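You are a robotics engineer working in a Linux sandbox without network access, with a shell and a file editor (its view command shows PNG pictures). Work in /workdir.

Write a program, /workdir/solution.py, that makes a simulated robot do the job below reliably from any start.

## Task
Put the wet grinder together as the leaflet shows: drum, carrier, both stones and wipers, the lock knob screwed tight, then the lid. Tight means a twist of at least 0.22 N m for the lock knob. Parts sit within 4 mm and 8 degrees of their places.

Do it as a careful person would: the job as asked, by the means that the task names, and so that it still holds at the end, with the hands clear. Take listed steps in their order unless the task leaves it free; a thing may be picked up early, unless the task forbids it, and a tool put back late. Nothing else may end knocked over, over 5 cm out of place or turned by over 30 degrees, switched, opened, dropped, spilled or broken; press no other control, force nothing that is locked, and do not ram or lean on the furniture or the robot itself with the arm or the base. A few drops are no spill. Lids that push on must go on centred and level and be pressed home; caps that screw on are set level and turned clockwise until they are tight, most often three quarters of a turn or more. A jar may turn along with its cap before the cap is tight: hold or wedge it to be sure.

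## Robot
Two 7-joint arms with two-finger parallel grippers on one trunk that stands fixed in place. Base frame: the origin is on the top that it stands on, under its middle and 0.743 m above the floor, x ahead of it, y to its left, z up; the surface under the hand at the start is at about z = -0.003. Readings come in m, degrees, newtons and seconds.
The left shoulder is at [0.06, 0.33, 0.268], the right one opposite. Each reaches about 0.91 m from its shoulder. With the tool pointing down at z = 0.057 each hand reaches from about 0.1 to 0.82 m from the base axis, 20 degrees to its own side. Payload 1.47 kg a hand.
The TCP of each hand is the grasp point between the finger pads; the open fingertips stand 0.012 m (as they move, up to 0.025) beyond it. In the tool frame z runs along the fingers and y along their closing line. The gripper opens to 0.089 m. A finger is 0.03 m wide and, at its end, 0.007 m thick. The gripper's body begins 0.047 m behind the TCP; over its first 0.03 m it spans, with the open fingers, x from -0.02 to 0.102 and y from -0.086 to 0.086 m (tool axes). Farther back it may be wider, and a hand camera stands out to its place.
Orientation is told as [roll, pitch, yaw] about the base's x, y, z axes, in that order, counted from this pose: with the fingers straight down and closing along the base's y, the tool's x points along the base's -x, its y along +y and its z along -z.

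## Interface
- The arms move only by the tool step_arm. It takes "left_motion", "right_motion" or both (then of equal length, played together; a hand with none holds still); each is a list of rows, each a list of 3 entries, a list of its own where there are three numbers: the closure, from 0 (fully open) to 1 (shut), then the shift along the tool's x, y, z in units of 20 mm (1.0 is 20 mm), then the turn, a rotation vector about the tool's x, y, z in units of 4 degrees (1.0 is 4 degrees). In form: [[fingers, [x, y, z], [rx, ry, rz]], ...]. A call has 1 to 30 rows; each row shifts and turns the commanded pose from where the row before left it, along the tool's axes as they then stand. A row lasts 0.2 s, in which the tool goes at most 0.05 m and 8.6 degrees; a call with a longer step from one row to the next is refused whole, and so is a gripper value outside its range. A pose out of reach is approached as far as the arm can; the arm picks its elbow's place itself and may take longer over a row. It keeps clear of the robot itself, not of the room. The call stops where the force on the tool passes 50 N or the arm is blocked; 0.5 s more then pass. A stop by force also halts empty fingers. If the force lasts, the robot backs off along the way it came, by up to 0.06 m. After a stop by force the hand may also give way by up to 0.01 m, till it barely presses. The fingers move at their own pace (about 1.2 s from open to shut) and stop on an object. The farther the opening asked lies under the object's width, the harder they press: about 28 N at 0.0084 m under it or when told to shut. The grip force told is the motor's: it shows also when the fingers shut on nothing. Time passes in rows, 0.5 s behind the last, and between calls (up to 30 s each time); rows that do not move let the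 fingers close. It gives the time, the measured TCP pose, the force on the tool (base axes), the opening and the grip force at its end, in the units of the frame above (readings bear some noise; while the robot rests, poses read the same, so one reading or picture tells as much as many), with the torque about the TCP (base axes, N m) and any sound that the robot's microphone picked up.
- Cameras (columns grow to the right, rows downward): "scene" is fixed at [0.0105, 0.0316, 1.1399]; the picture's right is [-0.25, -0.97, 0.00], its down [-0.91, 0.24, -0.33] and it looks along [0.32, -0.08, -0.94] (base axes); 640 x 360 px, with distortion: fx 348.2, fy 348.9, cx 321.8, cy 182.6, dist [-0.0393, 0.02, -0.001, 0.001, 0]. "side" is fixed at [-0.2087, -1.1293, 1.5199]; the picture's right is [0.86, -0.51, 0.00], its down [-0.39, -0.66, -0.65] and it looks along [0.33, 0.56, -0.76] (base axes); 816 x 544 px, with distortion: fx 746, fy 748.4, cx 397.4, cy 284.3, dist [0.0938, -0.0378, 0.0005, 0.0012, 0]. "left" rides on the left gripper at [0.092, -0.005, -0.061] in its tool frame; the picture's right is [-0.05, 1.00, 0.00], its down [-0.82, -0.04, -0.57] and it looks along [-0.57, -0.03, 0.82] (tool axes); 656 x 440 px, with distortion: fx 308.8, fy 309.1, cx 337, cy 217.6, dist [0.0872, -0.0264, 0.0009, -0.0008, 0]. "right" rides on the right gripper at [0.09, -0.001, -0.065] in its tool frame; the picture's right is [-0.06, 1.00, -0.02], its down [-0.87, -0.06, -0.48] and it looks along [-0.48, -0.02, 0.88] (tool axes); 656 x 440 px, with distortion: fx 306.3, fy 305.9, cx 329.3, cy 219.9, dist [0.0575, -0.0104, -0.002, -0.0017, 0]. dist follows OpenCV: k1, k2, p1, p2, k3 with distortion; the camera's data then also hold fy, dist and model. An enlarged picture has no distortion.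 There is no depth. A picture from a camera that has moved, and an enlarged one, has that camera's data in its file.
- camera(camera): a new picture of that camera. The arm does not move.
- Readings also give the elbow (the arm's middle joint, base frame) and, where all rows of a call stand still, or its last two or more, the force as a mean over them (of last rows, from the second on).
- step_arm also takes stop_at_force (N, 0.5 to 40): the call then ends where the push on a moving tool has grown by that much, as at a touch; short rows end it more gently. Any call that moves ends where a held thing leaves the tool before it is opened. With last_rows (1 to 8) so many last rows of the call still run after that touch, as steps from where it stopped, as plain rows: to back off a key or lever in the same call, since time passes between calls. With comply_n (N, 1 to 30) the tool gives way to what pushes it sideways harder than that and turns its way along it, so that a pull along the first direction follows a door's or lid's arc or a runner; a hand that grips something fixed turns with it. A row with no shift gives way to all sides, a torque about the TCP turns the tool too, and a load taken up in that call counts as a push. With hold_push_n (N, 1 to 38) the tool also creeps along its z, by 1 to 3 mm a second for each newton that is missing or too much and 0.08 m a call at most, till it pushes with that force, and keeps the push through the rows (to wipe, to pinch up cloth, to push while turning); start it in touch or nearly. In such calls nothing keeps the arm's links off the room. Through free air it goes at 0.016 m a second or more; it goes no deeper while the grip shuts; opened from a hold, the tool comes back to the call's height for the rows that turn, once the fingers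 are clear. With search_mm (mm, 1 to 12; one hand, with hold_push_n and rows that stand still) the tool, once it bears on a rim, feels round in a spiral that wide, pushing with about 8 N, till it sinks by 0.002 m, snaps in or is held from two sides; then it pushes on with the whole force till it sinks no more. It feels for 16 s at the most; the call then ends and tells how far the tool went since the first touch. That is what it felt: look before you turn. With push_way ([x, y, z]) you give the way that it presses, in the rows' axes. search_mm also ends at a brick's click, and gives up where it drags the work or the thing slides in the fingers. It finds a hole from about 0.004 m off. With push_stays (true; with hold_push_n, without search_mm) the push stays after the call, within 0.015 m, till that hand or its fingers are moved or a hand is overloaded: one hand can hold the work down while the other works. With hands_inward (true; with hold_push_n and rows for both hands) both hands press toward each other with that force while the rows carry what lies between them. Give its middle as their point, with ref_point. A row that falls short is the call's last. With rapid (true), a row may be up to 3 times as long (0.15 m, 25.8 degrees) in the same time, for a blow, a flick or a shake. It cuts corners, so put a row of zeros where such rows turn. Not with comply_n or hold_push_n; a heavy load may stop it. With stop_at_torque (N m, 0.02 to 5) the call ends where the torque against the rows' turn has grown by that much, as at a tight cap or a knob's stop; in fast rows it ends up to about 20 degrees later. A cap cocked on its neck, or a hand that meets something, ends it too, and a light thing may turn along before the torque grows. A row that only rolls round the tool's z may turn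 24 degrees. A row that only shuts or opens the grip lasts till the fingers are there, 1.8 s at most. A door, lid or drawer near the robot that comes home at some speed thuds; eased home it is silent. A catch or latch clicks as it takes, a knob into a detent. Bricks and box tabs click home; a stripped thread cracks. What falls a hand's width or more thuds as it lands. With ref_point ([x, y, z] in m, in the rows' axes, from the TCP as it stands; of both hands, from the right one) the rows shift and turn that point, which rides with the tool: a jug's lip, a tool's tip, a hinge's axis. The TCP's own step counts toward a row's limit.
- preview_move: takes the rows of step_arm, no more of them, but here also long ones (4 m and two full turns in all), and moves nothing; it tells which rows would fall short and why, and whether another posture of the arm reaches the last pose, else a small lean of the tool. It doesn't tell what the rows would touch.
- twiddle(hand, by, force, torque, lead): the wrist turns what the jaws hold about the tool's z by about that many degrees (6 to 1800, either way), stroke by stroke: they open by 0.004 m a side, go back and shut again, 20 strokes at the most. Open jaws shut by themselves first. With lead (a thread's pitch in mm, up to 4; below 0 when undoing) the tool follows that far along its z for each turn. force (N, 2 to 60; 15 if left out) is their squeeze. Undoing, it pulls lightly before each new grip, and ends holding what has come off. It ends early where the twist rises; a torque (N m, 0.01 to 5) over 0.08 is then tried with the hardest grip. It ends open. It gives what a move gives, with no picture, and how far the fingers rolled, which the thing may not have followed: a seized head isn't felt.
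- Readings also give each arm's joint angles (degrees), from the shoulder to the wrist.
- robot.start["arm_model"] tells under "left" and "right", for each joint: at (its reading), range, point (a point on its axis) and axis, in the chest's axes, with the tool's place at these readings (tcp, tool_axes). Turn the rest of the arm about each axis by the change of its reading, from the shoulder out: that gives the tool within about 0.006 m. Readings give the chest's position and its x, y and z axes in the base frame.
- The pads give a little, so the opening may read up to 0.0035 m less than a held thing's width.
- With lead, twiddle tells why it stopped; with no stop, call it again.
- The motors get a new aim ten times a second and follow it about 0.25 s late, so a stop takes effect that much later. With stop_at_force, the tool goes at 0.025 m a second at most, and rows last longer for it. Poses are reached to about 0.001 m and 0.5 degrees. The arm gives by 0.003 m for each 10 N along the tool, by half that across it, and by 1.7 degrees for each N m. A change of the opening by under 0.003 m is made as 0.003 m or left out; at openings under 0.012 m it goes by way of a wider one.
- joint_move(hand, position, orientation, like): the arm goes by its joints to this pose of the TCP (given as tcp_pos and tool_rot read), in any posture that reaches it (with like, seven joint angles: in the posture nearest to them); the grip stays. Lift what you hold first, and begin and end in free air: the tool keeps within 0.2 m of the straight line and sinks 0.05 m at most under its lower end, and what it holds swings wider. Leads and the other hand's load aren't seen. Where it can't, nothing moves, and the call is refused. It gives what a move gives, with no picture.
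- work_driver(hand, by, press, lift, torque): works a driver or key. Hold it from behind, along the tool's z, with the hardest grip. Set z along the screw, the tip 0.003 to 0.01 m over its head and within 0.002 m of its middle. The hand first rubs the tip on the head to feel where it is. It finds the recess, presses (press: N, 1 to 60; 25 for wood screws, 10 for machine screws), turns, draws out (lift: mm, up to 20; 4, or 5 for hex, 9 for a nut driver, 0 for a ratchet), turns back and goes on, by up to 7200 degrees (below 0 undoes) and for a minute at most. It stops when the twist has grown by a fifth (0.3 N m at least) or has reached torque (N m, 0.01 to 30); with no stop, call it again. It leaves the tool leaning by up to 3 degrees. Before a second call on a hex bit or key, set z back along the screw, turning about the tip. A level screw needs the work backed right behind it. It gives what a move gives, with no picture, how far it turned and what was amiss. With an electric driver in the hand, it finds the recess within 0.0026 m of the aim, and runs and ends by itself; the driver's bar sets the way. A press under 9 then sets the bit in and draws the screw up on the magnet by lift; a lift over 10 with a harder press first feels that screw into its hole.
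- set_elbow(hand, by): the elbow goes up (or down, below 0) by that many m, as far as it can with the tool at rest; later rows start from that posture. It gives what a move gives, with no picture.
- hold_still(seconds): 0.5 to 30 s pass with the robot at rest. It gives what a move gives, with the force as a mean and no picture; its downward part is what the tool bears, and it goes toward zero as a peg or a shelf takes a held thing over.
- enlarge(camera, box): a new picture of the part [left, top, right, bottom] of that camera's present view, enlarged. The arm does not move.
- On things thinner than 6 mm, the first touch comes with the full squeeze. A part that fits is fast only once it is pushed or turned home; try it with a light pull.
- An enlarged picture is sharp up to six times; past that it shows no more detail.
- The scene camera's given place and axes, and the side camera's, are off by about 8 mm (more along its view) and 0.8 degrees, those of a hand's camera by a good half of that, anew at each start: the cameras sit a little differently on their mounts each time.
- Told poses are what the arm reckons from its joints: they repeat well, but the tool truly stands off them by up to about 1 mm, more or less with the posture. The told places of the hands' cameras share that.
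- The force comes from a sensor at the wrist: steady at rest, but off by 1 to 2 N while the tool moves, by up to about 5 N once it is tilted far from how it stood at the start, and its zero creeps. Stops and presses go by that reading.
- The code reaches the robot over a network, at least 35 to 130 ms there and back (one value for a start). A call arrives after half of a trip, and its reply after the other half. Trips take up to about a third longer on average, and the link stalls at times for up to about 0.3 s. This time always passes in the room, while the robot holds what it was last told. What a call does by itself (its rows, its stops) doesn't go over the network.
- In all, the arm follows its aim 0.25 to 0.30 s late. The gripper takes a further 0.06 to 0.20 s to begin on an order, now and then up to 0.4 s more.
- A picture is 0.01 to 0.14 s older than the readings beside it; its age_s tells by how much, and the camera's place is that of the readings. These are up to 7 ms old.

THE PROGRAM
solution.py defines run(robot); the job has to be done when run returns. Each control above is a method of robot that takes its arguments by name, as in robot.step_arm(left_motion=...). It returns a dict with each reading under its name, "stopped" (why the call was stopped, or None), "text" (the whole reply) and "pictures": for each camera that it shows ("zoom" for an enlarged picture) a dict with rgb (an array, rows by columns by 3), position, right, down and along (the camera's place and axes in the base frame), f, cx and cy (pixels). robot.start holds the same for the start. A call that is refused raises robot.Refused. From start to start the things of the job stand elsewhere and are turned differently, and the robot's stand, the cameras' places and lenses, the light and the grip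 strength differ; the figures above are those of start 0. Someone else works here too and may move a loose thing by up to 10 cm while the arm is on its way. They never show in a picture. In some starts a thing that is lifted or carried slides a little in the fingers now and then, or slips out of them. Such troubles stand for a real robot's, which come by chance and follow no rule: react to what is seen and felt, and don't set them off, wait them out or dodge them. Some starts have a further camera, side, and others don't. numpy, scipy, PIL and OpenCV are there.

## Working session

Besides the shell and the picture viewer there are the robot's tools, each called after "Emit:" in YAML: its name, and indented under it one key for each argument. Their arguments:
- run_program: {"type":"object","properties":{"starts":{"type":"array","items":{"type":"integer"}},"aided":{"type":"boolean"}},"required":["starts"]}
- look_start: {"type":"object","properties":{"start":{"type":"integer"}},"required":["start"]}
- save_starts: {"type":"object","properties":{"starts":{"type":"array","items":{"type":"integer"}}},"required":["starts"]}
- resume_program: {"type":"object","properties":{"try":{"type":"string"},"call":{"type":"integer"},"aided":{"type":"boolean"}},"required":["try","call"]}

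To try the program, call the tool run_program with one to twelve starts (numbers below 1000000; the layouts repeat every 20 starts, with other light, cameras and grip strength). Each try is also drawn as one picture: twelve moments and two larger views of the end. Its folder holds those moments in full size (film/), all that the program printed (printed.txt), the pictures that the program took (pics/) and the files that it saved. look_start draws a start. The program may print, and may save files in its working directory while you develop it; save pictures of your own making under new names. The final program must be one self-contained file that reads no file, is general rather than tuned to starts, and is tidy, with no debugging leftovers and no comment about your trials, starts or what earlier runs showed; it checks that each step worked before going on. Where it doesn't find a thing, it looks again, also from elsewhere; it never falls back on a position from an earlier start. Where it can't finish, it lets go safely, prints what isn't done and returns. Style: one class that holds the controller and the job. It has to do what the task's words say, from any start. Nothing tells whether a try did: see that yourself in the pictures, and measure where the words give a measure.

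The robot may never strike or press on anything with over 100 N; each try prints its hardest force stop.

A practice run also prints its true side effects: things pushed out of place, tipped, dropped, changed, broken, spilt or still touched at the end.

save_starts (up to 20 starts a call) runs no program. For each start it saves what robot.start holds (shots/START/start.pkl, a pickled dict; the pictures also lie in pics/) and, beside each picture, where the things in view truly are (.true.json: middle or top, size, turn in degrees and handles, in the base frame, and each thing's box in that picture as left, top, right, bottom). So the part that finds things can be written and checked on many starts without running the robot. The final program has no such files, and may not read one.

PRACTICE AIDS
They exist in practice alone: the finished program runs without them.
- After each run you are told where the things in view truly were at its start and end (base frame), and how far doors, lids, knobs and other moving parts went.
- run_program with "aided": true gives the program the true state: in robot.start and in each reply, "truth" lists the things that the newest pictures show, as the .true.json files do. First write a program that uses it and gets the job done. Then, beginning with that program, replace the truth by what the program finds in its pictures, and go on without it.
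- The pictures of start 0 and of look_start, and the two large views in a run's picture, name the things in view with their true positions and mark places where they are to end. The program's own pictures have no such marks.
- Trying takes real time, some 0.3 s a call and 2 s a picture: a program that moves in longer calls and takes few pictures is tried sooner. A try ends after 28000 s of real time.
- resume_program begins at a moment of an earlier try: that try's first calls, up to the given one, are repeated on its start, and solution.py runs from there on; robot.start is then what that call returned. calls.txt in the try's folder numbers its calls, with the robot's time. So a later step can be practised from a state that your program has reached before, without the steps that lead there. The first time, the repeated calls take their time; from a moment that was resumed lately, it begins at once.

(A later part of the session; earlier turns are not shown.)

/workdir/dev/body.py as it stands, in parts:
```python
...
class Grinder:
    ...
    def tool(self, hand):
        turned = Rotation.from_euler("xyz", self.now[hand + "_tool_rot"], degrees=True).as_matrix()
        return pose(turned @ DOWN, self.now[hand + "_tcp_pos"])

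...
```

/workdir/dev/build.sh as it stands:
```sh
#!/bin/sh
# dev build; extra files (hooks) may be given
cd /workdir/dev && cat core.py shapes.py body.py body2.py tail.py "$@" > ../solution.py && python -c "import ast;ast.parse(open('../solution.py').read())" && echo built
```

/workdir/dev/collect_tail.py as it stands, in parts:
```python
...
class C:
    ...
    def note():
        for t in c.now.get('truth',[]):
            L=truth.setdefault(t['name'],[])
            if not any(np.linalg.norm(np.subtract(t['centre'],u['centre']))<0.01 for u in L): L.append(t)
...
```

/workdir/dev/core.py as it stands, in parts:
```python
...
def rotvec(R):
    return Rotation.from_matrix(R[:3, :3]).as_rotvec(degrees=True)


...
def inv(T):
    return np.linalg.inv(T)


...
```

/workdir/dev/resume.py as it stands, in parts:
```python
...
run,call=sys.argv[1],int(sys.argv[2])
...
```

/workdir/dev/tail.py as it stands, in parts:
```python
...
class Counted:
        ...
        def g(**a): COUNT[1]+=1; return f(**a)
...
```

```bash
cd /workdir/dev && sed -n 331,620p body.py
```

```text
        return True

    def look(self, hand, points=None):
        """A picture from a hand, enlarged round some points if they are given."""
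        size = np.array(self.lens[hand].rgb.shape[1::-1])
        middle = half = size / 2
        if points is not None:
            pixels = np.clip(project(self.lens[hand], apply(inv(self.camera(hand)), points)), 0, size)
            half = half * np.clip((np.ptp(pixels, axis=0) * 1.08 / size).max() + 0.04, 1 / 6, 1)
            middle = np.clip((pixels.min(0) + pixels.max(0)) / 2, half, size - half)
        frame = [int(v) for v in (*(middle - half), *(middle + half))]
        view = make_view(self.call("enlarge", camera=hand, box=frame)["pictures"]["zoom"])
        view.hand, view.gap, view.tool = hand, self.gap(hand), view.told @ inv(self.mount[hand])
        return view

    def eye(self, view):
        return view.told @ self.error[view.hand]

    def screen(self, view, thing):
        """Notes in a view what may hide the thing; the lid is clear."""
        eye = self.eye(view)
        view.screens = [(hand_model(round(view.gap)), inv(view.tool) @ eye)]
        view.screens += [(MODELS[other.kind], inv(self.where(other) @ sized(self.scale)) @ eye)
                         for other in self.things if other is not thing and other.kind != "lid"]

    def refine(self, thing, views, T, spread, reach, frame=None):
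        """Fits a thing to views from pose T on; gives the pose and the share of its outline that agrees.

        spread is how far it may have shifted (mm) and turned (degrees), in a frame or else about its origin.
        """
        for view in views:
            self.screen(view, thing)
        frame = shift(*T[:3, 3]) if frame is None else frame
        cameras, rest = [inv(self.eye(view)) @ frame for view in views], inv(frame) @ T @ sized(self.scale)

        def place(x):
            slips = [shift(*x[6 + 2 * k:8 + 2 * k] / 1000) for k in range(len(views))]
            return [slip @ camera @ nudge(x) @ rest for slip, camera in zip(slips, cameras)]

        slack = [0.3 if len(views) > 1 else 0.01] * 2 * len(views)
        sights = [(view, MODELS[thing.kind]) for view in views]
        x, shown, agreed = fit(sights, place, [*spread, *slack], narrowing(reach, 0.7))
        return frame @ nudge(x) @ inv(frame) @ T, agreed.sum() / max(shown.sum(), 30 * len(views))

    def calibrate(self, base):
        """Measures the cameras' mounting, the set's size and the table's height on the fingers and the base."""
        fingers, views = [], []
        start = base.pose @ sized(self.scale)
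        for hand, side in SIDES.items():
            for yaw, slant, distance in ((130, 48, 0.26), (80, 10, 0.4), (10, 14, 0.27), (-70, 35, 0.4),
                                         (-120, 48, 0.27)):
                if self.visit(hand, self.viewpoint(hand, apply(start, [0, 0, 0.12]), 180 - side * yaw, slant, distance)):
                    shown = MODELS["base"].solids[:5 if distance > 0.3 else 4]
                    views.append(self.look(hand, apply(start, np.vstack(shown))))
                    self.screen(views[-1], base)
                    for k in (1, -1) if distance > 0.3 else ():
                        fingers.append(self.look(hand, apply(self.tool(hand), box(-20, 20, 38 * k, 60 * k, -22, 20) / 1000)))
        if len(views) < 4:
            return False
        best = self.solve_calibration(start, views, fingers)
        for yaw in (0, -6, 6, -12, 12, 0):
            other = self.solve_calibration(best.base @ turn(z=yaw), views, fingers)
            best = max(best, other, key=lambda result: result.share)
        if best.share > 0.84:
            self.error, self.scale, self.table = best.errors, norm(best.base[:3, 0]), best.base[2, 3]
            base.pose = best.base @ sized(1 / self.scale)
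        return best.share > 0.84

    def solve_calibration(self, start, views, fingers):
        """Fits the cameras' errors and the base's pose and size to views of the base and the fingers."""
        def unpack(x):
            errors = {"left": nudge(x[:6]), "right": nudge(x[6:12])}
            return errors, start @ nudge([*x[12:15], 0, 0, x[15]]) @ sized(1 + x[16] / 100)

        def place(x):
            errors, T = unpack(x)
            cameras = {hand: inv(self.mount[hand] @ errors[hand]) for hand in SIDES}
            return ([cameras[view.hand] @ inv(view.tool @ nudge(x[17 + 6 * k:])) @ T for k, view in enumerate(views)]
                    + [cameras[view.hand] for view in fingers])

        sights = [(view, MODELS["base"]) for view in views] + [(view, hand_model(OPEN)) for view in fingers]
        spread = [4, 4, 6, 0.4, 0.4, 0.4] * 2 + [10, 10, 6, 4, 5] + [0.25, 0.25, 0.25, 0.03, 0.03, 0.03] * len(views)
        x, shown, agreed = fit(sights, place, spread, narrowing(20, 0.5))
        note("calibrated", x[:17], agreed / (shown + 1))
        errors, T = unpack(x)
        return Bag(errors=errors, base=T, share=(agreed / (shown + 1))[:len(views)].mean())

    # ------------------------------------------------------------ finding

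    def tinted(self, view, kind, distance, masked):
        """A coarse copy of a view with the tint of a kind, blank where the robot and masked kinds are."""
        view = shrunk(view, min(1, distance / view.f / 0.0015))
        tint, camera = tint_map(view.rgb, LOOKS[kind].tint), inv(self.eye(view))
        others = [(hand_model(round(view.gap)), view.tool)] + [(STAND, shift(z=self.table))] * ("stand" in masked)
        others += [(MODELS[thing.kind], self.where(thing) @ sized(self.scale))
                   for thing in self.things if thing.kind in masked]
        cover = sum(silhouette(view, model.solids, camera @ M, tint.shape) for model, M in others)
        view.free = cv2.dilate(cover, np.ones((3, 3))) == 0
        view.tint = np.where(view.free, tint, np.median(tint[view.free] if view.free.any() else tint))
        return view

    def pixels(self, view, points):
        """For each point its pixel's number in a view, and whether that shows it."""
        pixels = project(view, apply(inv(self.eye(view)), points))
        shown = inside(view, pixels)
        column, row = np.where(shown[:, None], np.round(pixels), 0).astype(int).T
        return row * view.rgb.shape[1] + column, shown & view.free[row, column]

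    def blobs(self, kind, views, masked):
        """The places in reach where views agree on a blob of the kind's tint, the clearest first."""
        look = LOOKS[kind]
        radius, step = self.mm(look.radius), max(0.005, self.mm(look.radius) / 6)
        rest = self.table + self.mm(look.middle[2]) - MODELS[kind].corners[:, 2].min() * self.scale
        points = lattice(np.arange(-0.1, 0.8, step), np.arange(-0.9, 0.9, step), np.arange(0.005, 0.24, 0.012))
        points = points[np.min([norm(points[:, :2] - at[:2]) for at in self.shoulder.values()], 0) < 0.72]
        total, count = 0, 0.7
        for view in views:
            distance = view.told[2, 3] - rest
            view = self.tinted(view, kind, distance, masked)
            size = radius * view.f / distance
            index, shown = self.pixels(view, points)
            tint = np.maximum(view.tint, np.median(view.tint))
            total += (blur(tint, 0.5 * size) - blur(tint, 1.3 * size)).ravel()[index] * shown
            count += shown
        score = total / count * np.interp(np.abs(points[:, 2] - rest), (0.01, 0.04), (1, 0.75))
        for _ in range(4):
            best = points[score.argmax()]
            note("blob", kind, best * 1000, score.max())
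            yield best
            score[norm((points - best) * [1, 1, 0.4]) < 2 * radius] = -np.inf

    def match(self, kind, views, seed, turns, masked):
        """Distinct poses near a seed at which the kind's silhouette stands out from its rim, the best first."""
        look = LOOKS[kind]
        points = seed + lattice(*[np.arange(-15, 16) * 0.003] * 3)
        body = shift(*-self.mm(*look.middle))
        span = norm(np.vstack(look.patch) * self.scale + body[:3, 3]).max()
        lenses = []
        for view in views:
            camera = inv(self.eye(view))
            centre = apply(camera, seed)
            view = self.tinted(view, kind, norm(centre), masked)
            if inside(view, project(view, centre)):
                half = int(1.25 * span * view.f / centre[2]) + 6
                canvas = Bag(f=view.f, centre=view.centre - project(view, centre) + half)
                lenses.append((blur(view.tint, 0.8), camera, canvas, (2 * half + 1,) * 2, *self.pixels(view, points)))
        found = []
        for R in turns:
            T, score = pose(R, seed) @ body, np.zeros(len(points))
            for tint, camera, canvas, size, index, shown in lenses:
                mask = silhouette(canvas, look.patch, camera @ T @ sized(self.scale), size)
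                rim = cv2.dilate(mask, np.ones((9, 9))) - mask
                kernel = (mask / (mask.sum() + 1) - rim / (rim.sum() + 1)) * mask.sum() ** 0.25
                score += cv2.filter2D(tint, -1, kernel - kernel.mean()).ravel()[index] * shown
            foot = points[:, 2] - seed[2] + apply(T @ sized(self.scale), MODELS[kind].corners)[:, 2].min() - self.table
            score[(foot < -0.006) | (foot > (0.006 if kind == "base" else 0.25))] = -np.inf
            found.append(Bag(score=score.max(), pose=pose(R, points[score.argmax()]) @ body))
        distinct = []
        for guess in sorted(found, key=lambda guess: -guess.score)[:300]:
            if all(astray(kind, guess.pose, other.pose) > 25 for other in distinct) and len(distinct) < 8:
                distinct.append(guess)
        return distinct

    def inspect(self, point, radius):
        """Enlarged pictures of a spot from two sides."""
        around = point + lattice(*[(-0.012, 0.012)] * 2, (0, 0.02))
        others = [(MODELS[thing.kind], inv(thing.pose @ sized(self.scale)))
                  for thing in self.things if not thing.hand and thing.kind not in ("lid", "holder")]
        options, views, rays = [], [], []
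        for hand, yaw, slant in product(SIDES, range(30, 360, 30), (25, 12)):
            T = self.viewpoint(hand, point, yaw, slant, 0.42)
            eye = (T @ self.mount[hand])[:3, 3]
            ends = np.vstack([around, around + 0.2 * (around - eye)])
            crossed = np.any([hidden(model, apply(M, eye), apply(M, ends)) for model, M in others], 0)
            cost = self.strain(hand, T) + 5 * crossed.mean() + 4 * norm(point - self.shoulder[hand])
            if cost < np.inf and not self.load(hand):
                options.append(Bag(cost=cost + self.random.uniform(0, 0.3), hand=hand, tool=T, ray=eye - point))
        for _ in range(min(10, len(options))):
            costs = [option.cost - sum(angle(option.ray, ray) for ray in rays) / 20 for option in options]
            option = options.pop(int(np.argmin(costs)))
            if self.visit(option.hand, option.tool):
                views.append(self.look(option.hand, point + lattice(*[(-radius, radius)] * 2, (0,))))
                rays.append(option.ray)
                if len(views) == 2:
                    return views
        return []

    def identify(self, thing, views, seed, masked):
        """The pose of a thing that views show near a seed, or None."""
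        kind, found = thing.kind, []
        for tumbled in (False, True):
            for guess in self.match(kind, views, seed, orientations(kind, tumbled), masked)[:8 if tumbled else 3]:
                T, share = self.refine(thing, views, guess.pose, [5, 5, 5, *[8 if tumbled else 2] * 2, 8], 8)
                gap = self.apart(MODELS[kind], T @ sized(self.scale))
                floats = gap > 0.006 and self.corners(thing, T)[:, 2].min() > self.table + self.mm(40)
                share *= not floats and gap > (-0.006 if tumbled else -0.003)
                found.append(Bag(pose=T, share=share, score=share - 15 * abs(gap)))
                note("guess", kind, tumbled, guess.score, share, gap, T[:3, 3] * 1000, tilt(kind, T))
            best = max(found, key=lambda guess: guess.score)
            if best.share > (0.6 if tumbled else 0.68):
                show(self, views, thing, best.pose, "found", best.share)
                return self.levelled(thing, best.pose)
        show(self, views, thing, best.pose, "rejected", best.share)
        return None

    def levelled(self, thing, T):
        """A measured pose, set level and on the table where it nearly is."""
        if thing.kind == "stone":
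            T = T @ turn(x=-heading([T[2, 2], T[2, 1]]))
        if tilt(thing.kind, T) < 3:
            T = pose(align(T[:3, 2], UP) @ T[:3, :3], T[:3, 3])
        gap = self.corners(thing, T)[:, 2].min() - self.table
        return shift(z=-gap) @ T if gap < 0.002 else T

    def find(self, kind, seeds, masked, views=()):
        """Looks closer at likely places of a part till one holds it."""
        thing = Bag(kind=kind, pose=None, hand=None, seat=0 if kind == "base" else None)
        for seed in seeds:
            if kind == "base":
                thing.pose = self.match(kind, views, seed, orientations(kind, False), masked)[0].pose
                thing.pose = thing.pose if self.calibrate(thing) else None
            else:
                span = norm(MODELS[kind].corners * self.scale - self.mm(*LOOKS[kind].middle)).max()
                close = self.inspect(seed, min(span + 0.03, 0.11))
                thing.pose = self.identify(thing, close, seed, masked) if close else None
            if thing.pose is not None:
                if kind not in ("base", "knob"):
                    thing.seat = next((seat for seat, goal in self.seats(kind).items() if self.sits(thing, goal)), None)
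                thing.home = thing.pose
                self.things.append(thing)
                return

    def missing(self):
        return [kind for kind in LOOKS for _ in range(max(1, ORDER.count(kind)) - len(self.known(kind)))]

    def survey(self):
        """Finds the parts whose places are not known: first where they last stood, then from more and more places.

        A part that does not turn up is looked for again when its turn comes.
        """
        def wanted():
            return [kind for kind in self.missing() if kind not in self.unseen or kind in ("base", *self.to_do()[:1])]

        while self.traces:
            kind, seed = self.traces.pop()
            self.find(kind, [seed], (kind,))
        for attempt, vantages in enumerate(VANTAGES):
            if not wanted():
                break
            views = [self.look(hand) for hand, side in SIDES.items() for x, y, yaw in vantages if not self.load(hand)
                     and self.visit(hand, self.viewpoint(hand, (x, side * y, self.table), 180 - side * yaw, 8, 0.56))]
            for kind in wanted():
                masked = (kind,) if attempt == 1 else (kind, *LOOKS[kind].alike)
                if kind == "base" or self.known("base"):
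                    self.find(kind, self.blobs(kind, views, masked), masked, views)
            if not self.spots and not {"stone", "wiper"} & set(self.missing()):
                self.map_table(views)
        self.unseen = self.missing()

    def map_table(self, views):
        """Notes spots that are surely on the table, and the holder under the stones and wipers."""
        places = [thing.pose[:3, 3] for thing in self.things]
        self.spots = [np.r_[(a + b)[:2] / 2, self.table] for a, b in combinations_with_replacement(places, 2)]
        stones, wipers = (np.mean([thing.pose[:3, 3] for thing in self.known(kind)], 0) for kind in ("stone", "wiper"))
        T = pose(rot([0, 0, heading(stones - wipers)]), [*(0.6 * stones + 0.4 * wipers)[:2], self.table])
        holder = Bag(kind="holder", pose=T, hand=None, seat=None)
        views = [view for view in views if inside(view, project(view, apply(inv(self.eye(view)), T[:3, 3])), 40)]
        if views:
            holder.pose, share = self.refine(holder, views, T, [6, 6, 0.3, 0.1, 0.1, 4], 12)
            show(self, views, holder, holder.pose, "found", share)
            if share > 0.5:
                self.things.append(holder)
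```

```bash
cd /workdir/dev && cat body2.py
```

```text
    # ------------------------------------------------------------ planning

    def seats(self, kind):
        """The free places for a kind of part, by number."""
        taken = [thing.seat for thing in self.fitted(kind)]
        return {number: pose(rot([0, 0, heading(host.pose[:3, 0])]), apply(host.pose, self.mm(*spot)))
                for host in self.fitted(PLACES[kind].host)
                for number, spot in enumerate(PLACES[kind].seats) if number not in taken}

    def sits(self, thing, goal):
        """Whether a thing is in a place; its seat would stop it from lying lower than that."""
        off = (thing.pose - goal)[:3, 3] * 1000
        turned = tilt("knob", thing.pose) if thing.kind == "knob" else astray(thing.kind, thing.pose, goal)
        return norm(off * [1, 1, 1 if off[2] > 0 else 0.5]) < PLACES[thing.kind].play and turned < 8

    def hover(self, T):
        return T @ shift(z=-0.06)

    def holds(self, thing):
        """The ways in which a hand might take a thing, the easiest first."""
        found = []
        for point, yaws, width, depth, cost in GRIPS[thing.kind]:
            width *= self.scale
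            for yaw, lean, roll in product(yaws, range(-180, 180, 9), (0, 10, -10, 20, -20)[:5 if thing.kind == "stone" else 1]):
                at = thing.pose @ pose(facing(yaw), self.mm(*point)) @ turn(x=roll) @ turn(y=lean)
                slope = angle(at[:3, 2], -UP)
                T = at @ shift(z=self.mm(depth) * (1 - slope / 70) - fingertip(width) / 1000)
                for hand in SIDES if slope < STEEPEST else ():
                    strain = max(self.strain(hand, T), self.strain(hand, self.hover(T)))
                    strain += 10 * max(0, norm(apply(T, [0.1, 0, -0.08])[:2] - self.shoulder[hand][:2]) - 0.5)
                    chance = self.random.uniform(0, min(max(self.tries - 2, 0), 3))
                    found.append(Bag(cost=cost + strain + abs(lean) / 20 + slope / 20 + chance, hand=hand, tool=T,
                                     width=width, awkward=cost >= AWKWARD, height=at[2, 3], gap=None))
        return sorted((hold for hold in found if hold.cost < np.inf), key=lambda hold: hold.cost)

    def clear(self, thing, hold):
        """Raises a hold off what the thing lies on and chooses the opening; tells whether the hand has room."""
        if hold.gap is None:
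            hold.gap = 0
            spare = hold.height - 0.003 - apply(hold.tool, hand_model(round(hold.width)).solids[1])[:, 2].min()
            raised = (shift(z=up) @ hold.tool for up in np.arange(0, max(spare, 0.001), 0.001))
            T = next((T for T in raised if self.room(T, hold.width, thing) > 0.0015), None)
            if T is not None:
                way = [T @ shift(z=-back) for back in (0, 0.008, 0.02, 0.04)]
                way += [shift(z=up) @ self.hover(T) for up in np.arange(5) * 0.04]
                room, gap = max((min(self.room(step, gap) for step in way), gap)
                                for gap in (min(hold.width + 16, OPEN), hold.width + 8))
                if room > 0.001 and all(self.room(shift(z=up) @ T, hold.width, thing) > 0.001 for up in (0.02, 0.05, 0.1)):
                    hold.tool, hold.gap, hold.held = T, gap, inv(T) @ thing.pose
                    hold.cost += max(0, 0.005 - room) * 500
        return hold.gap > 0

    def seating(self, kind, held, goal, near=None):
        """The tool pose that brings a part to a goal; held is the part's pose in the tool's frame.

        Where the part is round, the hand stays upright (stones) or keeps the yaw of the pose near.
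        """
        T = goal @ inv(held)
        if kind == "stone":
            down = inv(goal)[:3, :3] @ T[:3, 2]
            return goal @ turn(x=-heading([-down[2], down[1]])) @ inv(held)
        if near is not None and kind in ("drum", "lid", "knob"):
            return goal @ turn(z=wrap(heading(near[:3, 1]) - heading(T[:3, 1]))) @ inv(held)
        return T

    def lowest(self, thing, T, held, width):
        """How far above pose T the hand has room to let go of a thing; None if it cannot be fitted so."""
        if thing.kind == "knob" and (norm(held[:2, 3]) > 0.002 or angle(held[:3, 2], -UP) > 4):
            return None
        for lift in np.arange(0, self.mm(PLACES[thing.kind].slack) + 1e-4, 0.001):
            if all(self.room(shift(z=lift + more) @ T, width + 4, thing) > 0.001 for more in (0, 0.01, 0.03)):
                return lift
        return None

    def effort(self, hand, T, thing, held):
        """The strain of bringing a load down to a pose."""
        if angle(T[:3, 2], -UP) > STEEPEST:
            return np.inf
        top = shift(z=max(0, self.cruise(T, thing, held) - T[2, 3])) @ T
        return max(self.strain(hand, T), self.strain(hand, top))

    def puts(self, thing, hold):
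        """The ways to fit a held thing, the easiest first."""
        found = []
        for seat, goal in () if hold.awkward else self.seats(thing.kind).items():
            for yaw in range(0, 360, 180 if PERIODS[thing.kind] == 180 else 30):
                T = self.seating(thing.kind, hold.held, goal @ turn(z=yaw))
                found.append(Bag(cost=self.effort(hold.hand, T, thing, hold.held), seat=seat, yaw=yaw, tool=T))
        for put in sorted((put for put in found if put.cost < np.inf), key=lambda put: put.cost):
            lift = self.lowest(thing, put.tool, hold.held, hold.width)
            if lift is not None:
                put.cost += lift * 100
                yield put

    def rests(self, thing, hold):
        """The ways to set a held thing down on a free spot, the most upright first."""
        others = np.vstack([STAND.cloud] + [apply(other.pose @ sized(self.scale), MODELS[other.kind].cloud)
                                            for other in self.things if not other.hand and other is not thing])
        need = np.ptp(MODELS[thing.kind].corners, axis=0).max() * self.scale / 2 + 0.01
        free = [(norm(others[:, :2] - spot[:2]).min() - need, spot) for spot in self.spots]
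        spots = sorted(((abs(norm((spot - self.shoulder[hold.hand])[:2]) - 0.33) * 5 - min(gap, 0.1) * 20, list(spot))
                        for gap, spot in free if gap > 0))[:2]
        found = []
        for lean in range(-54, 55, 6):
            T = pose(DOWN) @ turn(y=lean)
            corners = self.corners(thing, T @ hold.held)
            T = shift(*-corners.mean(0)[:2], -corners[:, 2].min()) @ T
            if apply(T, hand_model(round(hold.width)).corners)[:, 2].min() > 0.001:
                for (cost, spot), yaw in product(spots, range(0, 360, 30)):
                    there = shift(*spot) @ turn(z=yaw) @ T
                    cost += 2 + tilt(thing.kind, T @ hold.held) / 4 + self.effort(hold.hand, there, thing, hold.held)
                    found.append(Bag(cost=cost, seat=None, tool=there))
        for rest in sorted((rest for rest in found if rest.cost < np.inf), key=lambda rest: rest.cost)[:40]:
            way = [self.hover(rest.tool), *(shift(z=up) @ rest.tool for up in (0.002, 0.05, 0.1, 0.15))]
            if all(self.room(step, hold.width + 8, thing) > 0.002 for step in way):
                yield rest

    def reachable(self, thing, hold, options):
        """The first of a few ways to put a held thing that the arm can go."""
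        return next((put for put in islice(options(thing, hold), 3)
                     if self.reaches(hold.hand, [put.tool], thing, hold.held)), None)

    def plan(self, things):
        """Chooses one of the things and a hold by which it can be fitted or, failing that, set down better."""
        holds = sorted(((thing, hold) for thing in things for hold in self.holds(thing)), key=lambda pair: pair[1].cost)
        for options in (self.puts, self.rests):
            ways = []
            for thing, hold in holds:
                if len(ways) >= 10 and hold.cost > min(way.cost for way in ways):
                    break
                if self.clear(thing, hold):
                    ways += [Bag(cost=hold.cost + put.cost, thing=thing, hold=hold) for put in islice(options(thing, hold), 1)]
            for way in sorted(ways, key=lambda way: way.cost)[:15]:
                thing, hold = way.thing, way.hold
                if (self.reaches(hold.hand, [self.hover(hold.tool), hold.tool], thing, hold.held)
                        and self.reachable(thing, hold, options)):
                    note("plan", thing.kind, hold.hand, options.__name__, way.cost, hold.width, hold.gap, self.polar(hold.hand, hold.tool))
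                    return thing, hold
        raise self.lost(things[0], "cannot be taken where it lies")

    # ------------------------------------------------------------ checking

    def measure(self, hand, thing, spread, points=None, frame=None):
        """Takes a thing's pose anew from a hand's picture; tells whether it is about where it was."""
        view = self.look(hand, self.corners(thing) if points is None else points)
        T, share = self.refine(thing, [view], thing.pose, spread, 5, frame)
        show(self, [view], thing, T, "measure", share)
        if share > 0.55:
            thing.pose = T
        return share > 0.55

    def holding(self, thing):
        return self.gap(thing.hand) > thing.hold.width / 2

    def measure_hold(self, thing):
        """Measures how a thing lies in the fingers; tells whether the picture agrees with any such hold."""
        if not self.holding(thing):
            raise self.lost(thing, "slipped out of the fingers")
        tool, view = self.tool(thing.hand), self.look(thing.hand, self.corners(thing))
        pads = shift(z=0.015)
        starts = [pads @ nudge([x, 0, z, 0, pitch, 0]) @ inv(pads) @ thing.pose
                  for x, z, pitch in product((0, -6, 6), (0, 7), (0, -12, 12))]
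        starts += [thing.pose @ turn(z=30)] * (thing.kind == "knob")
        best, most = None, 0
        for number, start in enumerate(starts):
            spread = [3, 0.3, 3, 0.5, 5, 5 if thing.kind == "knob" else 0.5]
            T, share = self.refine(thing, [view], tool @ start, spread, 5, pose(tool[:3, :3], (tool @ start)[:3, 3]))
            if share > most + (0.04 if number else 0):
                best, most = T, share
            if most > 0.8:
                break
        show(self, [view], thing, tool @ thing.pose if best is None else best, "hold", most)
        if most > 0.55:
            thing.pose = thing.hold.held = inv(tool) @ best
        return most > 0.55

    def feel_stone(self, hand, goal):
        """Whether the shut fingers find the top of a stone where it belongs."""
        self.grip(hand, 0)

        def over():
            return apply(self.tool(hand), hand_model(0).corners)[:, 2].min() - goal[2, 3] - self.mm(23.1)

        start = self.tool(hand)
        touched = self.move(hand, shift(z=-over() - 0.005) @ start, 0.002, stop_at_force=3)
        off = over()
        note("felt", touched, off * 1000)
        self.move(hand, start, 0.008)
        return bool(touched) and abs(off) < 0.0035

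    # ------------------------------------------------------------ handling

    def pick(self, thing, hold):
        hand = hold.hand
        self.grip(hand, hold.gap)
        self.travel(hand, self.hover(hold.tool))
        if not self.measure(hand, thing, [3, 3, 0.4, 0.3, 0.3, 3]):
            raise self.lost(thing, "is no longer where it was")
        T = thing.pose @ inv(hold.held)
        self.settle(hand, self.hover(T))
        self.move(hand, T, 0.004, stop_at_force=5)
        if norm((self.tool(hand) - T)[:3, 3]) < 0.004:
            self.grip(hand, 0)
            self.stay(hand, 2)
            thing.hand, thing.hold, thing.pose = hand, hold, inv(self.tool(hand)) @ thing.pose
            note("grip", self.gap(hand), hold.width, self.now[hand + "_gripper_force"], self.now[hand + "_contact_force"])
            if abs(self.gap(hand) - hold.width) < 6.5 and self.measure_hold(thing):
                return
            self.grip(hand, hold.gap)
        self.forget(thing)
        self.move(hand, self.hover(self.tool(hand)), 0.008)
        raise RuntimeError(f"the fingers missed the {thing.kind}")

    def lift(self, thing):
        hand = thing.hand
        stopped = self.move(hand, shift(z=0.04) @ self.tool(hand), 0.006, stop_at_force=30)
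        note("lifted", self.gap(hand), self.now[hand + "_contact_force"], stopped)
        if not self.holding(thing):
            raise self.lost(thing, "slipped out of the fingers")
        if stopped:
            self.let_go(thing)
            raise RuntimeError(f"the {thing.kind} is caught")

    def let_go(self, thing):
        """Opens, draws back and forgets the thing, which may settle anyhow."""
        hand, thing.home = thing.hand, self.where(thing)
        self.forget(thing)
        self.grip(hand, thing.hold.gap)
        self.move(hand, self.hover(self.tool(hand)), 0.008)

    def set_down(self, thing):
        rest = self.reachable(thing, thing.hold, self.rests)
        T = rest.tool if rest else thing.hold.tool
        note("set down", thing.kind, rest and rest.cost, tilt(thing.kind, T @ thing.pose), self.polar(thing.hand, T))
        self.travel(thing.hand, shift(z=0.04) @ T)
        self.move(thing.hand, shift(z=-0.01) @ T, 0.003, stop_at_force=4)
        self.let_go(thing)

    def lower(self, thing, put, search):
        """One try at bringing a thing down into its place; gives the goal if it went in or left the fingers."""
        hand, kind, place = thing.hand, thing.kind, PLACES[thing.kind]
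        if not self.measure_hold(thing):
            thing.hold.awkward = True
            raise RuntimeError(f"the {kind} has shifted in the fingers")
        host = self.fitted(place.host)[0]
        if kind not in ("drum", "carrier"):
            host.pose = host.home
            thread = apply(host.pose @ sized(self.scale), MODELS["base"].solids[3]) if kind == "knob" else None
            self.measure(hand, host, WOBBLE[host.kind], thread, host.pose @ shift(z=self.mm(72)))
        goal = self.seats(kind)[put.seat] @ turn(z=put.yaw)
        T = self.seating(kind, thing.pose, goal, put.tool)
        lift = self.lowest(thing, T, thing.pose, thing.hold.width)
        if lift is None:
            thing.hold.awkward = self.tries > 2
            raise RuntimeError(f"the {kind} cannot be fitted as it is held")
        top, bottom = T[2, 3] + self.mm(place.entry) + 0.012, T[2, 3] + (lift if place.slack else -0.003)

        def level(z):
            return shift(z=z - self.tool(hand)[2, 3]) @ self.tool(hand)

        def done():
            return not self.holding(thing) or self.tool(hand)[2, 3] - T[2, 3] < self.mm(place.taken)

        self.settle(hand, shift(z=top - T[2, 3]) @ T)
        stopped = self.move(hand, shift(z=bottom - T[2, 3]) @ T, 0.002, stop_at_force=6)
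        note("lowered", kind, lift, stopped, (inv(goal) @ self.where(thing))[:3, 3] * 1000, self.now[hand + "_contact_force"], self.now[hand + "_moment"])
        if search and not done():
            self.stay(hand, 2, hold_push_n=8, search_mm=4, push_way=list(-self.tool(hand)[2, :3]))
            note("searched", self.now["text"][:300])
            if not done():
                self.move(hand, level(bottom), 0.002, stop_at_force=6)
            note("lowered", kind, (inv(goal) @ self.where(thing))[:3, 3] * 1000, self.now[hand + "_contact_force"])
        if done():
            return goal
        self.move(hand, level(top), 0.005, stop_at_force=30)
        return None

    def tighten(self, knob):
        """Starts the knob on its thread, takes it at the full depth again and turns till it takes the full twist."""
        hand, slid = knob.hand, (knob.pose - inv(knob.hold.tool) @ knob.home)[2, 3]
        for by in (360, *[1800] * 8):
            reply = self.call("twiddle", hand=hand, by=by, lead=PITCH, torque=TORQUE)
            note("twiddle", reply["fingers rolled"], reply["stopped"], self.tool(hand)[:3, 3] * 1000, slid * 1000, self.gap(hand))
            self.closure[hand], self.asked[hand] = max(0, 1 - self.gap(hand) / OPEN), self.tool(hand)
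            if reply["stopped"]:
                return "rose to the torque" in reply["stopped"]
            if by == 360 and slid > 0.002:
                self.move(hand, self.tool(hand) @ shift(z=slid), 0.002, stop_at_force=3)
        return False

    def secure(self, thing, seat, goal):
        """Screws or presses a thing home, lets go and checks that it sits."""
        hand, kind, fast = thing.hand, thing.kind, True
        gripped = self.holding(thing)
        if kind == "knob":
            fast = gripped and self.tighten(thing)
        elif kind == "lid":
            fast = gripped and not self.stay(hand, 8, hold_push_n=15)
            note("pressed", (inv(goal) @ self.where(thing))[:3, 3] * 1000, self.now[hand + "_contact_force"])
        thing.pose, thing.home, thing.hand, thing.seat = goal, goal, None, seat
        if gripped:
            self.grip(hand, max(thing.hold.width, self.gap(hand)) + 4)
        self.move(hand, shift(z=0.04) @ self.tool(hand), 0.005)
        felt = kind == "stone" and self.feel_stone(hand, goal)
        self.move(hand, shift(z=0.04) @ self.tool(hand))
        self.grip(hand, OPEN)
        if kind == "knob":
            thing.pose = goal @ turn(z=heading((inv(goal) @ self.tool(hand))[:3, 0]))
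        seen = self.measure(hand, thing, [2, 2, 2, 1, 1, 10 if kind == "knob" else 2])
        seen = felt if kind == "stone" else seen and self.sits(thing, goal)
        thing.pose = goal
        if not (fast and seen):
            raise self.lost(thing, "did not go home")

    def on_thread(self, thing):
        """Whether the thing is the knob and already sits on the shaft."""
        seat = self.seats("knob").get(0)
        off = (self.where(thing) - seat)[:3, 3]
        return thing.kind == "knob" and norm(off[:2]) < 0.003 and off[2] < self.mm(PLACES["knob"].taken)

    def install(self, kind):
        """Takes a part, unless one is held already, and fits it or sets it down so that it can be fitted."""
        thing = next((thing for thing in self.things if thing.hand), None)
        if thing is None:
            loose = [thing for thing in self.known(kind) if thing.seat is None]
            if not loose:
                raise LookupError(f"not found: {', '.join(self.missing())}")
            thing, hold = self.plan(loose)
            self.pick(thing, hold)
            if kind == "knob" and self.on_thread(thing):
                return self.secure(thing, 0, self.seats(kind)[0])
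            self.lift(thing)
        put = self.reachable(thing, thing.hold, self.puts)
        if put is None:
            return self.set_down(thing)
        self.travel(thing.hand, shift(z=self.mm(PLACES[thing.kind].entry) + 0.012) @ put.tool)
        for attempt in range(3):
            goal = self.lower(thing, put, attempt > 0 and thing.kind != "stone")
            if goal is not None:
                return self.secure(thing, put.seat, goal)
        thing.hold.awkward = True
        raise RuntimeError(f"the {thing.kind} does not go in")

    # ------------------------------------------------------------ the order of work

    def to_do(self):
        return [kind for number, kind in enumerate(ORDER) if len(self.fitted(kind)) <= ORDER[:number].count(kind)]

    def let_be(self):
        """After a mishap: forgets what has left the fingers and opens empty hands a little."""
        for hand in SIDES:
            if self.load(hand) and not self.holding(self.load(hand)):
                self.forget(self.load(hand))
            if self.closure[hand] == 1 and not self.load(hand):
                self.grip(hand, self.gap(hand) + 12)

    def assemble(self):
        """Fits the parts in their order, trying again after a mishap."""
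        fewest = len(ORDER)
        while self.to_do() and self.tries < PATIENCE:
            self.tries += 1
            try:
                self.survey()
                if self.to_do():
                    self.install(self.to_do()[0])
            except (RuntimeError, self.robot.Refused) as mishap:
                print(f"Trying again: {mishap}")
                note("MISHAP", str(mishap))
                self.let_be()
            if len(self.to_do()) < fewest:
                fewest, self.tries = len(self.to_do()), 0

    def run(self):
        try:
            self.assemble()
        except LookupError as problem:
            print(f"Giving up: {problem}")
        for hand in SIDES:
            try:
                if self.load(hand):
                    self.set_down(self.load(hand))
                self.park(hand)
            except (RuntimeError, self.robot.Refused) as problem:
                print(f"The {hand} hand is not put away: {problem}")
        print(f"Not fitted: {', '.join(self.to_do())}" if self.to_do() else "The grinder is assembled.")


def run(robot):
    Grinder(robot).run()
```

```bash
cd /workdir/dev && cat tail.py hook_cmd.py resume.py lg.sh ed.py off.py t11.py
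```

```text
# ---- dev tail
import pickle,time
np.set_printoptions(suppress=True,linewidth=200,precision=2)
COUNT=[0,0]
def note(*a): print('[%d]'%COUNT[1],*[round(float(x),4) if isinstance(x,(float,np.floating)) else x[:75] if isinstance(x,str) and x.startswith('stopped in') else x for x in a],file=open('log.txt','a'))
def show(g,views,thing,T,tag,share):
    ims=[]
    for view in views[:2]:
        im=(255*(view.rgb/255.)**0.7).astype(np.uint8)[...,::-1].copy()
        for p in outline(view,MODELS[thing.kind],inv(g.eye(view))@T@sized(g.scale))[1]: cv2.circle(im,(int(p[0]*16),int(p[1]*16)),10,(0,255,0),-1,cv2.LINE_AA,4)
        ims.append(cv2.resize(im[::-1,::-1],(656,440)))
    im=np.hstack(ims); cv2.putText(im,'%s %s %.2f'%(tag,thing.kind,share),(5,22),0,.8,(0,255,255),2)
    cv2.imwrite('v%03d_%s_%s.jpg'%(COUNT[0],tag,thing.kind),im)
    if thing.pose is None: d=np.r_[T[:3,3]*1000,tilt(thing.kind,T),heading(T[:3,0])]
    else:
        W=g.where(thing); A=g.tool(thing.hand)[:3,:3] if thing.hand else np.eye(3); d=np.r_[A.T@(T-W)[:3,3]*1000,A.T@rotvec(T@inv(W))]
    note('v%03d'%COUNT[0],tag,thing.kind,'share %.2f'%share,d); COUNT[0]+=1
    if share<0.7 or tag=='rejected' or (tag=='found' and tilt(thing.kind,T)>10):
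        for v in views: v.image=None; v.screens=[]
        pickle.dump(dict(views=views,T=T,thing=thing,state={k:v for k,v in vars(g).items() if k not in('robot','lens','now')},now={k:v for k,v in g.now.items() if k!='pictures'}),open('d%03d.pkl'%(COUNT[0]-1),'wb'))
        for v in views: v.image=cv2.GaussianBlur(np.sqrt(v.rgb.astype(np.float32)/255),(0,0),0.8)
_call=Grinder.call
def call(self,control,**k):
    r=_call(self,control,**k)
    for key in r:
        if ('sound' in key or 'heard' in key) and r[key]: note('SOUND',r[key])
    if control=='step_arm' and r['stopped'] and 'stop_at_force' not in k: note('STOP',r['stopped'])
    return r
Grinder.call=call
class Counted:
    def __init__(s,r): s._r=r
    def __getattr__(s,k):
        f=getattr(s._r,k)
        if k in('start','Refused'): return f
        def g(**a): COUNT[1]+=1; return f(**a)
        return g
_install=Grinder.install
def install(self,kind):
    pickle.dump({k:v for k,v in vars(self).items() if k not in('robot','lens','now')},open('state%04d.pkl'%COUNT[1],'wb'))
    note('== install',kind,'try',self.tries,'cpu %.0f'%time.process_time()); return _install(self,kind)
Grinder.install=install
def setup(g): pass
def run(robot):
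    import traceback
    t=time.time(); g=Grinder(Counted(robot))
    try: setup(g); g.run()
    except Exception:
        note('EXC',traceback.format_exc()[-900:]); print('EXC',traceback.format_exc()[-300:])
    note('real',time.time()-t,'cpu',time.process_time())

_play=Grinder.play
def play(self,h,path,**k):
    A=self.aim(h); d0=inv(self.asked[h])@A
    r=_play(self,h,path,**k); D=inv(path[-1])@self.tool(h)
    note('play',len(path),'clip',d0[:3,3]*1000,rotvec(d0),'err',D[:3,3]*1000,rotvec(D),bool(r))
    return r
Grinder.play=play
_sec=Grinder.secure
def secure(self,*a):
    raise LookupError('stop')
Grinder.secure=secure
Grinder.set_down=Grinder.park=lambda *a:None
# usage: resume.py RUNDIR CALL [extra hook files]  -> builds solution.py that resumes from stateCALL.pkl
import sys,pickle,json,base64,subprocess,zlib
run,call=sys.argv[1],int(sys.argv[2])
st=open(f'../runs/{run}/state{call:04d}.pkl','rb').read()
open('hook_tmp.py','w').write(f'''
import base64,zlib
def run(robot):
    import traceback
    t=time.time(); g=Grinder.__new__(Grinder); g.robot=Counted(robot); g.now={{}}; COUNT[1]={call}
    vars(g).update(pickle.loads(zlib.decompress(base64.b64decode({base64.b64encode(zlib.compress(st))!r})))); g.tries=0
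    g.lens={{h:make_view(robot.camera(camera=h)['pictures'][h]) for h in SIDES}}
    for x in g.things:
        if not hasattr(x,'home'): x.home=x.pose
    g.call('hold_still',seconds=0.5)
    for k,v in dict(asked={{h:g.tool(h) for h in SIDES}},traces=[],unseen=[]).items(): vars(g).setdefault(k,v)
    try: setup(g); g.run()
    except Exception:
        note('EXC',traceback.format_exc()[-900:]); print('EXC',traceback.format_exc()[-300:])
    note('real',time.time()-t,'cpu',time.process_time())
''')
subprocess.run(['./build.sh','hook_tmp.py',*[a for a in sys.argv[3:] if a.endswith('.py')]])
#!/bin/sh
# compact log view: lg.sh RUNDIR [pattern]
grep -v "guess\|blob" /workdir/runs/$1/log.txt | grep "${2:-.}" | sed 's/stopped in row \([0-9]*\) ([a-z]* hand): the force on the tool changed by as much as *w*/F\1/; s/  */ /g; s/\[ /[/g; s/ \]/]/g; s/ share / /' | cut -c1-${3:-150}
class F:
    def __init__(s,p): s.p=p; s.t=open(p).read()
    def rep(s,a,n):
        assert s.t.count(a)==1,(s.p,s.t.count(a),a); s.t=s.t.replace(a,n); return s
    def cut(s,a,b,n=''):
        i=s.t.index(a); j=s.t.index(b,i); s.t=s.t[:i]+n+s.t[j:]; return s
    def save(s): open(s.p,'w').write(s.t)
# offline harness: builds the module from the dev files and gives a Grinder without a robot
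import pickle,glob,sys,time
src=''.join(open('/workdir/dev/'+f).read() for f in ('core.py','shapes.py','body.py','body2.py'))
exec(compile(src,'sol','exec'))
np.set_printoptions(suppress=True,linewidth=180,precision=2)
LOG=[]
def note(*a): LOG.append(a)
def show(*a): pass
RUNS=sorted(glob.glob('../runs/009_start*'))+sorted(glob.glob('../runs/008_start*'))
CAL=pickle.load(open('cal.pkl','rb'))
NAMES={'base':'wet grinder base','drum':'grinder drum','lid':'grinder lid','carrier':'roller carrier','knob':'lock knob','stone':'roller stone','wiper':'batter wiper','holder':'roller holder'}
def load(run):
    D=pickle.load(open(run+'/data.pkl','rb')); V=[]
    for e in D['views']:
        p=dict(e['pic']);p['rgb']=cv2.imdecode(p['rgb'],1)
        if 'dist' in p and np.any(p['dist']):
            K=np.array([[p['f'],0,p['cx']-.5],[0,p['fy'],p['cy']-.5],[0,0,1]]);K2=K.copy();K2[1,1]=p['f']
            mx,my=cv2.initUndistortRectifyMap(K,np.array(p['dist']),None,K2,p['rgb'].shape[1::-1],cv2.CV_32F)
            p['rgb']=cv2.remap(p['rgb'],mx,my,cv2.INTER_LINEAR,borderMode=cv2.BORDER_REPLICATE)
        v=make_view(p); v.hand=e['hand'];v.name=e['name'];v.gap=e['gap']*1000; v.tool=v.told@inv(D['mount'][v.hand]); V.append(v)
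    g=Grinder.__new__(Grinder); g.mount=D['mount']; he,B,s=CAL[run]
    g.error={h:nudge(he[h]) for h in he}; g.scale=s; g.table=B[2,3]; g.things=[]
    g.shoulder={'left':np.array([.06,.33,.268]),'right':np.array([.06,-.33,.268])}
    T={}
    for kind,name in NAMES.items():
        T[kind]=[pose(rot([0,0,t['yaw']]),[*t['centre'][:2],{'stone':t['centre'][2],'wiper':t['foot_top_z'][1]}.get(kind,g.table)]) for t in D['truth'].get(name,[])]
    T['base']=[B]
    return g,V,T
def draw(g,v,items):
    im=(255*(v.rgb/255.)**0.7).astype(np.uint8)[...,::-1].copy()
    for kind,T in items:
        for p in outline(v,MODELS[kind],inv(g.eye(v))@T@sized(g.scale))[1]: cv2.circle(im,(int(p[0]*16),int(p[1]*16)),10,(0,255,0),-1,cv2.LINE_AA,4)
    return im
def tile(ims,cols,out='m.png',sc=1,flip=True):
    ims=[cv2.resize(i[::-1,::-1] if flip else i,None,fx=sc,fy=sc,interpolation=cv2.INTER_AREA) for i in ims]
    h=max(i.shape[0] for i in ims);w=max(i.shape[1] for i in ims)
    W=np.zeros(((len(ims)+cols-1)//cols*h,cols*w,3),np.uint8)
    for k,i in enumerate(ims): W[(k//cols)*h:(k//cols)*h+i.shape[0],(k%cols)*w:(k%cols)*w+i.shape[1]]=i if i.ndim==3 else i[...,None]
    cv2.imwrite(out,W)
import off,json
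from off import *
def picviews(r,g,lo,hi):
    V=[]
    for f in sorted(glob.glob(r+'/pics/*_zoom.json'))[lo:hi]:
        p=json.load(open(f)); p['rgb']=cv2.imread(f[:-4]+'png')[...,::-1]; V.append(make_view(p))
    return V
def fromstate(f):
    g=Grinder.__new__(Grinder); vars(g).update(pickle.load(open(f,'rb'))); return g
if __name__=='__main__':
  for r,x in (('../runs/017_start137',[3.5,-12.65,3.51,2.52,2.75]),('../runs/017_start132',[-22.06,-16.77,1.79,-3.72,7.23])):
    g=fromstate(sorted(glob.glob(r+'/state*'))[0]); B=g.things[0].pose@sized(g.scale); th=g.things[0]; g.things=[]
    start=B@inv(nudge([*x[:3],0,0,x[3]])@sized(1+x[4]/100)); g.error={h:np.eye(4) for h in SIDES}
    n=len(open(r+'/log.txt').read().split('calibrated')[1].split('] [')[1].split(']')[0].split())
    V=picviews(r,g,4,4+n); views,fingers=[],[]; last=None
    for k,v in enumerate(V):
        v.hand='right' if k>=n-9 else 'left'; v.gap=OPEN; v.tool=v.told@inv(g.mount[v.hand])
        (fingers if last is not None and norm((last-v.told)[:3,3])<.002 else views).append(v); last=v.told
    for v in views: g.screen(v,th)
    best=g.solve_calibration(start,views,fingers); out=['%.1f/%.2f'%(heading(best.base[:3,0]),best.share)]
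    for yaw in (0,-6,6,-12,12,0):
        o=g.solve_calibration(best.base@turn(z=yaw),views,fingers); out.append('%.1f/%.2f'%(heading(o.base[:3,0]),o.share)); best=max(best,o,key=lambda r:r.share)
    print(len(views),len(fingers),out)
```

```bash
cd /workdir/dev && python resume.py 017_start132 200 hook_cmd.py
```

```text
built
```

Emit:
resume_program:
  try: "017_start132"
  call: 200

```text
start 132: the program ran to its end; ended at 484 s after 23 calls; force stops 0; side effects: wg stone1 is still touched; picture: runs/018_start132/film.png
truly, at the start (base frame, m): wet grinder base middle [0.364, -0.136, 0.094], turned -80.0 degrees; grinder drum middle [0.391, 0.154, 0.052], turned -93.0 degrees; roller carrier middle [0.252, -0.433, 0.037], turned -84.0 degrees; roller stone middle [0.097, 0.085, 0.031], turned -179.0 degrees; roller stone middle [0.112, -0.008, 0.031], turned 6.0 degrees; batter wiper middle [0.099, 0.232, 0.052], turned 100.0 degrees; batter wiper middle [0.099, 0.162, 0.052], turned 94.0 degrees; grinder lid middle [0.464, -0.475, 0.017], turned -76.0 degrees; lock knob middle [0.326, -0.574, 0.003], turned -85.0 degrees; roller holder middle [0.104, 0.098, 0.012], turned -86.0 degrees
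truly, at the end (base frame, m): wet grinder base middle [0.364, -0.136, 0.094], turned -80.0 degrees; grinder drum middle [0.301, -0.147, 0.136], turned -121.0 degrees; roller carrier middle [0.299, -0.147, 0.137], turned -84.0 degrees; roller stone middle [0.305, -0.2, 0.127], turned -84.0 degrees; roller stone middle [0.295, -0.096, 0.114], turned 96.0 degrees; batter wiper middle [0.099, 0.232, 0.052], turned 100.0 degrees; batter wiper middle [0.099, 0.163, 0.052], turned 94.0 degrees; grinder lid middle [0.464, -0.475, 0.017], turned -76.0 degrees; lock knob middle [0.326, -0.574, 0.003], turned -85.0 degrees; roller holder middle [0.104, 0.098, 0.012], turned -86.0 degrees
Giving up: stop
Not fitted: stone, wiper, wiper, knob, lid
```

```bash
cd /workdir/dev && ./lg.sh 018_start132 . 190; cat ../runs/018_start132/calls.txt | tail -24 | cut -c1-200
```

```text
[201] == install stone try 1 cpu 0
[203] plan stone right puts 2.6087 53.5038 69.5038 [0.41 84.47 0.05 97.35 10.12 -8.82]
[204] play 1 clip [0. 0. -0.] [0. -0. 0.] err [-0.24 -0.53 -0.1] [-0.1 0. -0.] False
[205] play 30 clip [-0. 0. -0.] [-0. -0. 0.] err [0.65 0.65 0.53] [-0.14 0.04 -0.1] False
[206] v000 measure stone 0.97 [-0.81 1.4 -0.63 -0.01 -0.13 0.55]
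[207] play 3 clip [0.1 0.1 -0.] [0. -0. -0.] err [0.07 -0.2 0.87] [0. -0.06 0.06] False
[208] play 3 clip [-0. -0. 0.32] [0. -0. 0.] err [0.07 -0.1 0.85] [0. -0.06 0.06] False
[209] play 3 clip [-0. -0. 0.3] [0. -0. 0.] err [0.02 -0.06 -0.07] [0. -0.06 0.06] False
[210] play 17 clip [-0. 0. 0.] [0. -0. 0.] err [0.32 0.15 -0.24] [0. -0.06 0.06] False
[211] play 1 clip [0. 0. -0.] [0. -0. 0.] err [0.4 0.24 -0.37] [-0.01 -0.08 -0.03] False
[212] play 2 clip [0. 0. -0.] [-0. 0. 0.] err [0.3 0.23 -0.36] [-0.01 -0.08 -0.03] False
[212] grip 53.5 53.5038 21.5 [-0.2, -0.3, 0.1]
[213] v001 hold stone 0.99 [-0.24 0.02 0.03 0.02 0.9 0.07]
[214] play 9 clip [0. 0. 0.] [0. 0. -0.] err [0.21 -0.19 0.] [0.02 0.12 0.08] False
[214] lifted 53.5 [-0.2, -0.2, -3.4] None
[216] play 30 clip [-0. 0. 0.] [-0. 0. 0.] err [0.22 -0.95 0.03] [-0.27 -0.13 0.25] False
[217] v002 hold stone 0.96 [-0.37 0.38 -0.02 -0.02 -0.07 -0.03]
[218] v003 measure carrier 0.87 [0.9 0.08 0.81 -0.14 -0. -0.27]
[219] play 3 clip [0. -0.4 0.] [0. 0. 0.] err [0.2 0.17 -0.39] [-0.3 -0.2 0.09] False
[221] play 59 clip [0. 0. -0.] [-0.02 -0. -0.] err [-2.04 0.08 -2.72] [-0.3 -0.2 0.09] False
[221] lowered stone 0.011 None [-1.6 -0.18 14.04] [-0.3, -0.4, -3.1] [0.06, -0.02, -0.01]
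[221] real 46.0524 cpu 10.4394
200 430.3 s enlarge
201 430.4 s camera
202 430.4 s camera
203 431.5 s hold_still
204 440.8 s preview_move
205 440.9 s preview_move
206 442.1 s step_arm
207 448.7 s step_arm
208 448.8 s enlarge
209 450.1 s step_arm
210 451.3 s step_arm
211 452.5 s step_arm
212 456.5 s step_arm
213 458.4 s step_arm
214 459.4 s step_arm
215 459.5 s enlarge
216 462.2 s step_arm
217 462.3 s preview_move
218 468.9 s step_arm
219 468.9 s enlarge
220 469.1 s enlarge
221 470.5 s step_arm
222 477.1 s step_arm
223 483.5 s step_arm
```

```bash
cd /workdir/dev && cat > hook_exp.py <<'EOF'
def setup(g):
    h='right'
    def t(d,r=(0,0,0),n=28,**k):
        A=g.tool(h); g.call('step_arm',right_motion=[[0.0,[x/20 for x in d],[x/4 for x in r]]]*n+[[0.0,[0,0,0],[0,0,0]]]*(30-n),**k); D=inv(A)@g.tool(h)
        note(d,r,n,k,'want',np.array(d)*n,np.array(r)*n,'got',D[:3,3]*1000,rotvec(D))
    t((0.24,0.26,-1.94)); t((-0.24,-0.26,1.94),stop_at_force=6)
    t((0.2,0.3,-1.9),stop_at_force=6); t((-0.2,-0.3,1.9))
    t((0.34,0.16,-1.0),n=30,stop_at_force=6);t((0.34,0.16,-1.0),n=28,stop_at_force=6)
    t((-0.34,-0.16,1.0),n=30);t((-0.34,-0.16,1.0),n=28)
    t((0,0,0),(0.24,0.16,0.34)); t((0,0,0),(-0.24,-0.16,-0.34))
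    raise SystemError
EOF
python resume.py 017_start132 200 hook_exp.py
```

```text
built
```

Emit:
resume_program:
  try: "017_start132"
  call: 200

```text
start 132: the program ran to its end; ended at 498 s after 13 calls; force stops 0; side effects: none; picture: runs/019_start132/film.png
truly, at the start (base frame, m): wet grinder base middle [0.364, -0.136, 0.094], turned -80.0 degrees; grinder drum middle [0.391, 0.154, 0.052], turned -93.0 degrees; roller carrier middle [0.252, -0.433, 0.037], turned -84.0 degrees; roller stone middle [0.097, 0.085, 0.031], turned -179.0 degrees; roller stone middle [0.112, -0.008, 0.031], turned 6.0 degrees; batter wiper middle [0.099, 0.232, 0.052], turned 100.0 degrees; batter wiper middle [0.099, 0.162, 0.052], turned 94.0 degrees; grinder lid middle [0.464, -0.475, 0.017], turned -76.0 degrees; lock knob middle [0.326, -0.574, 0.003], turned -85.0 degrees; roller holder middle [0.104, 0.098, 0.012], turned -86.0 degrees
truly, at the end (base frame, m): wet grinder base middle [0.364, -0.136, 0.094], turned -80.0 degrees; grinder drum middle [0.301, -0.147, 0.136], turned -121.0 degrees; roller carrier middle [0.299, -0.147, 0.137], turned -84.0 degrees; roller stone middle [0.097, 0.085, 0.031], turned -179.0 degrees; roller stone middle [0.295, -0.096, 0.114], turned 96.0 degrees; batter wiper middle [0.099, 0.232, 0.052], turned 100.0 degrees; batter wiper middle [0.099, 0.162, 0.052], turned 94.0 degrees; grinder lid middle [0.464, -0.475, 0.017], turned -76.0 degrees; lock knob middle [0.326, -0.574, 0.003], turned -85.0 degrees; roller holder middle [0.104, 0.098, 0.012], turned -86.0 degrees
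EXC Traceback (most recent call last):
  File "solution.py", line 1471, in run
    try: setup(g); g.run()
         ~~~~~^^^
  File "solution.py", line 1485, in setup
    raise SystemError
SystemError
```

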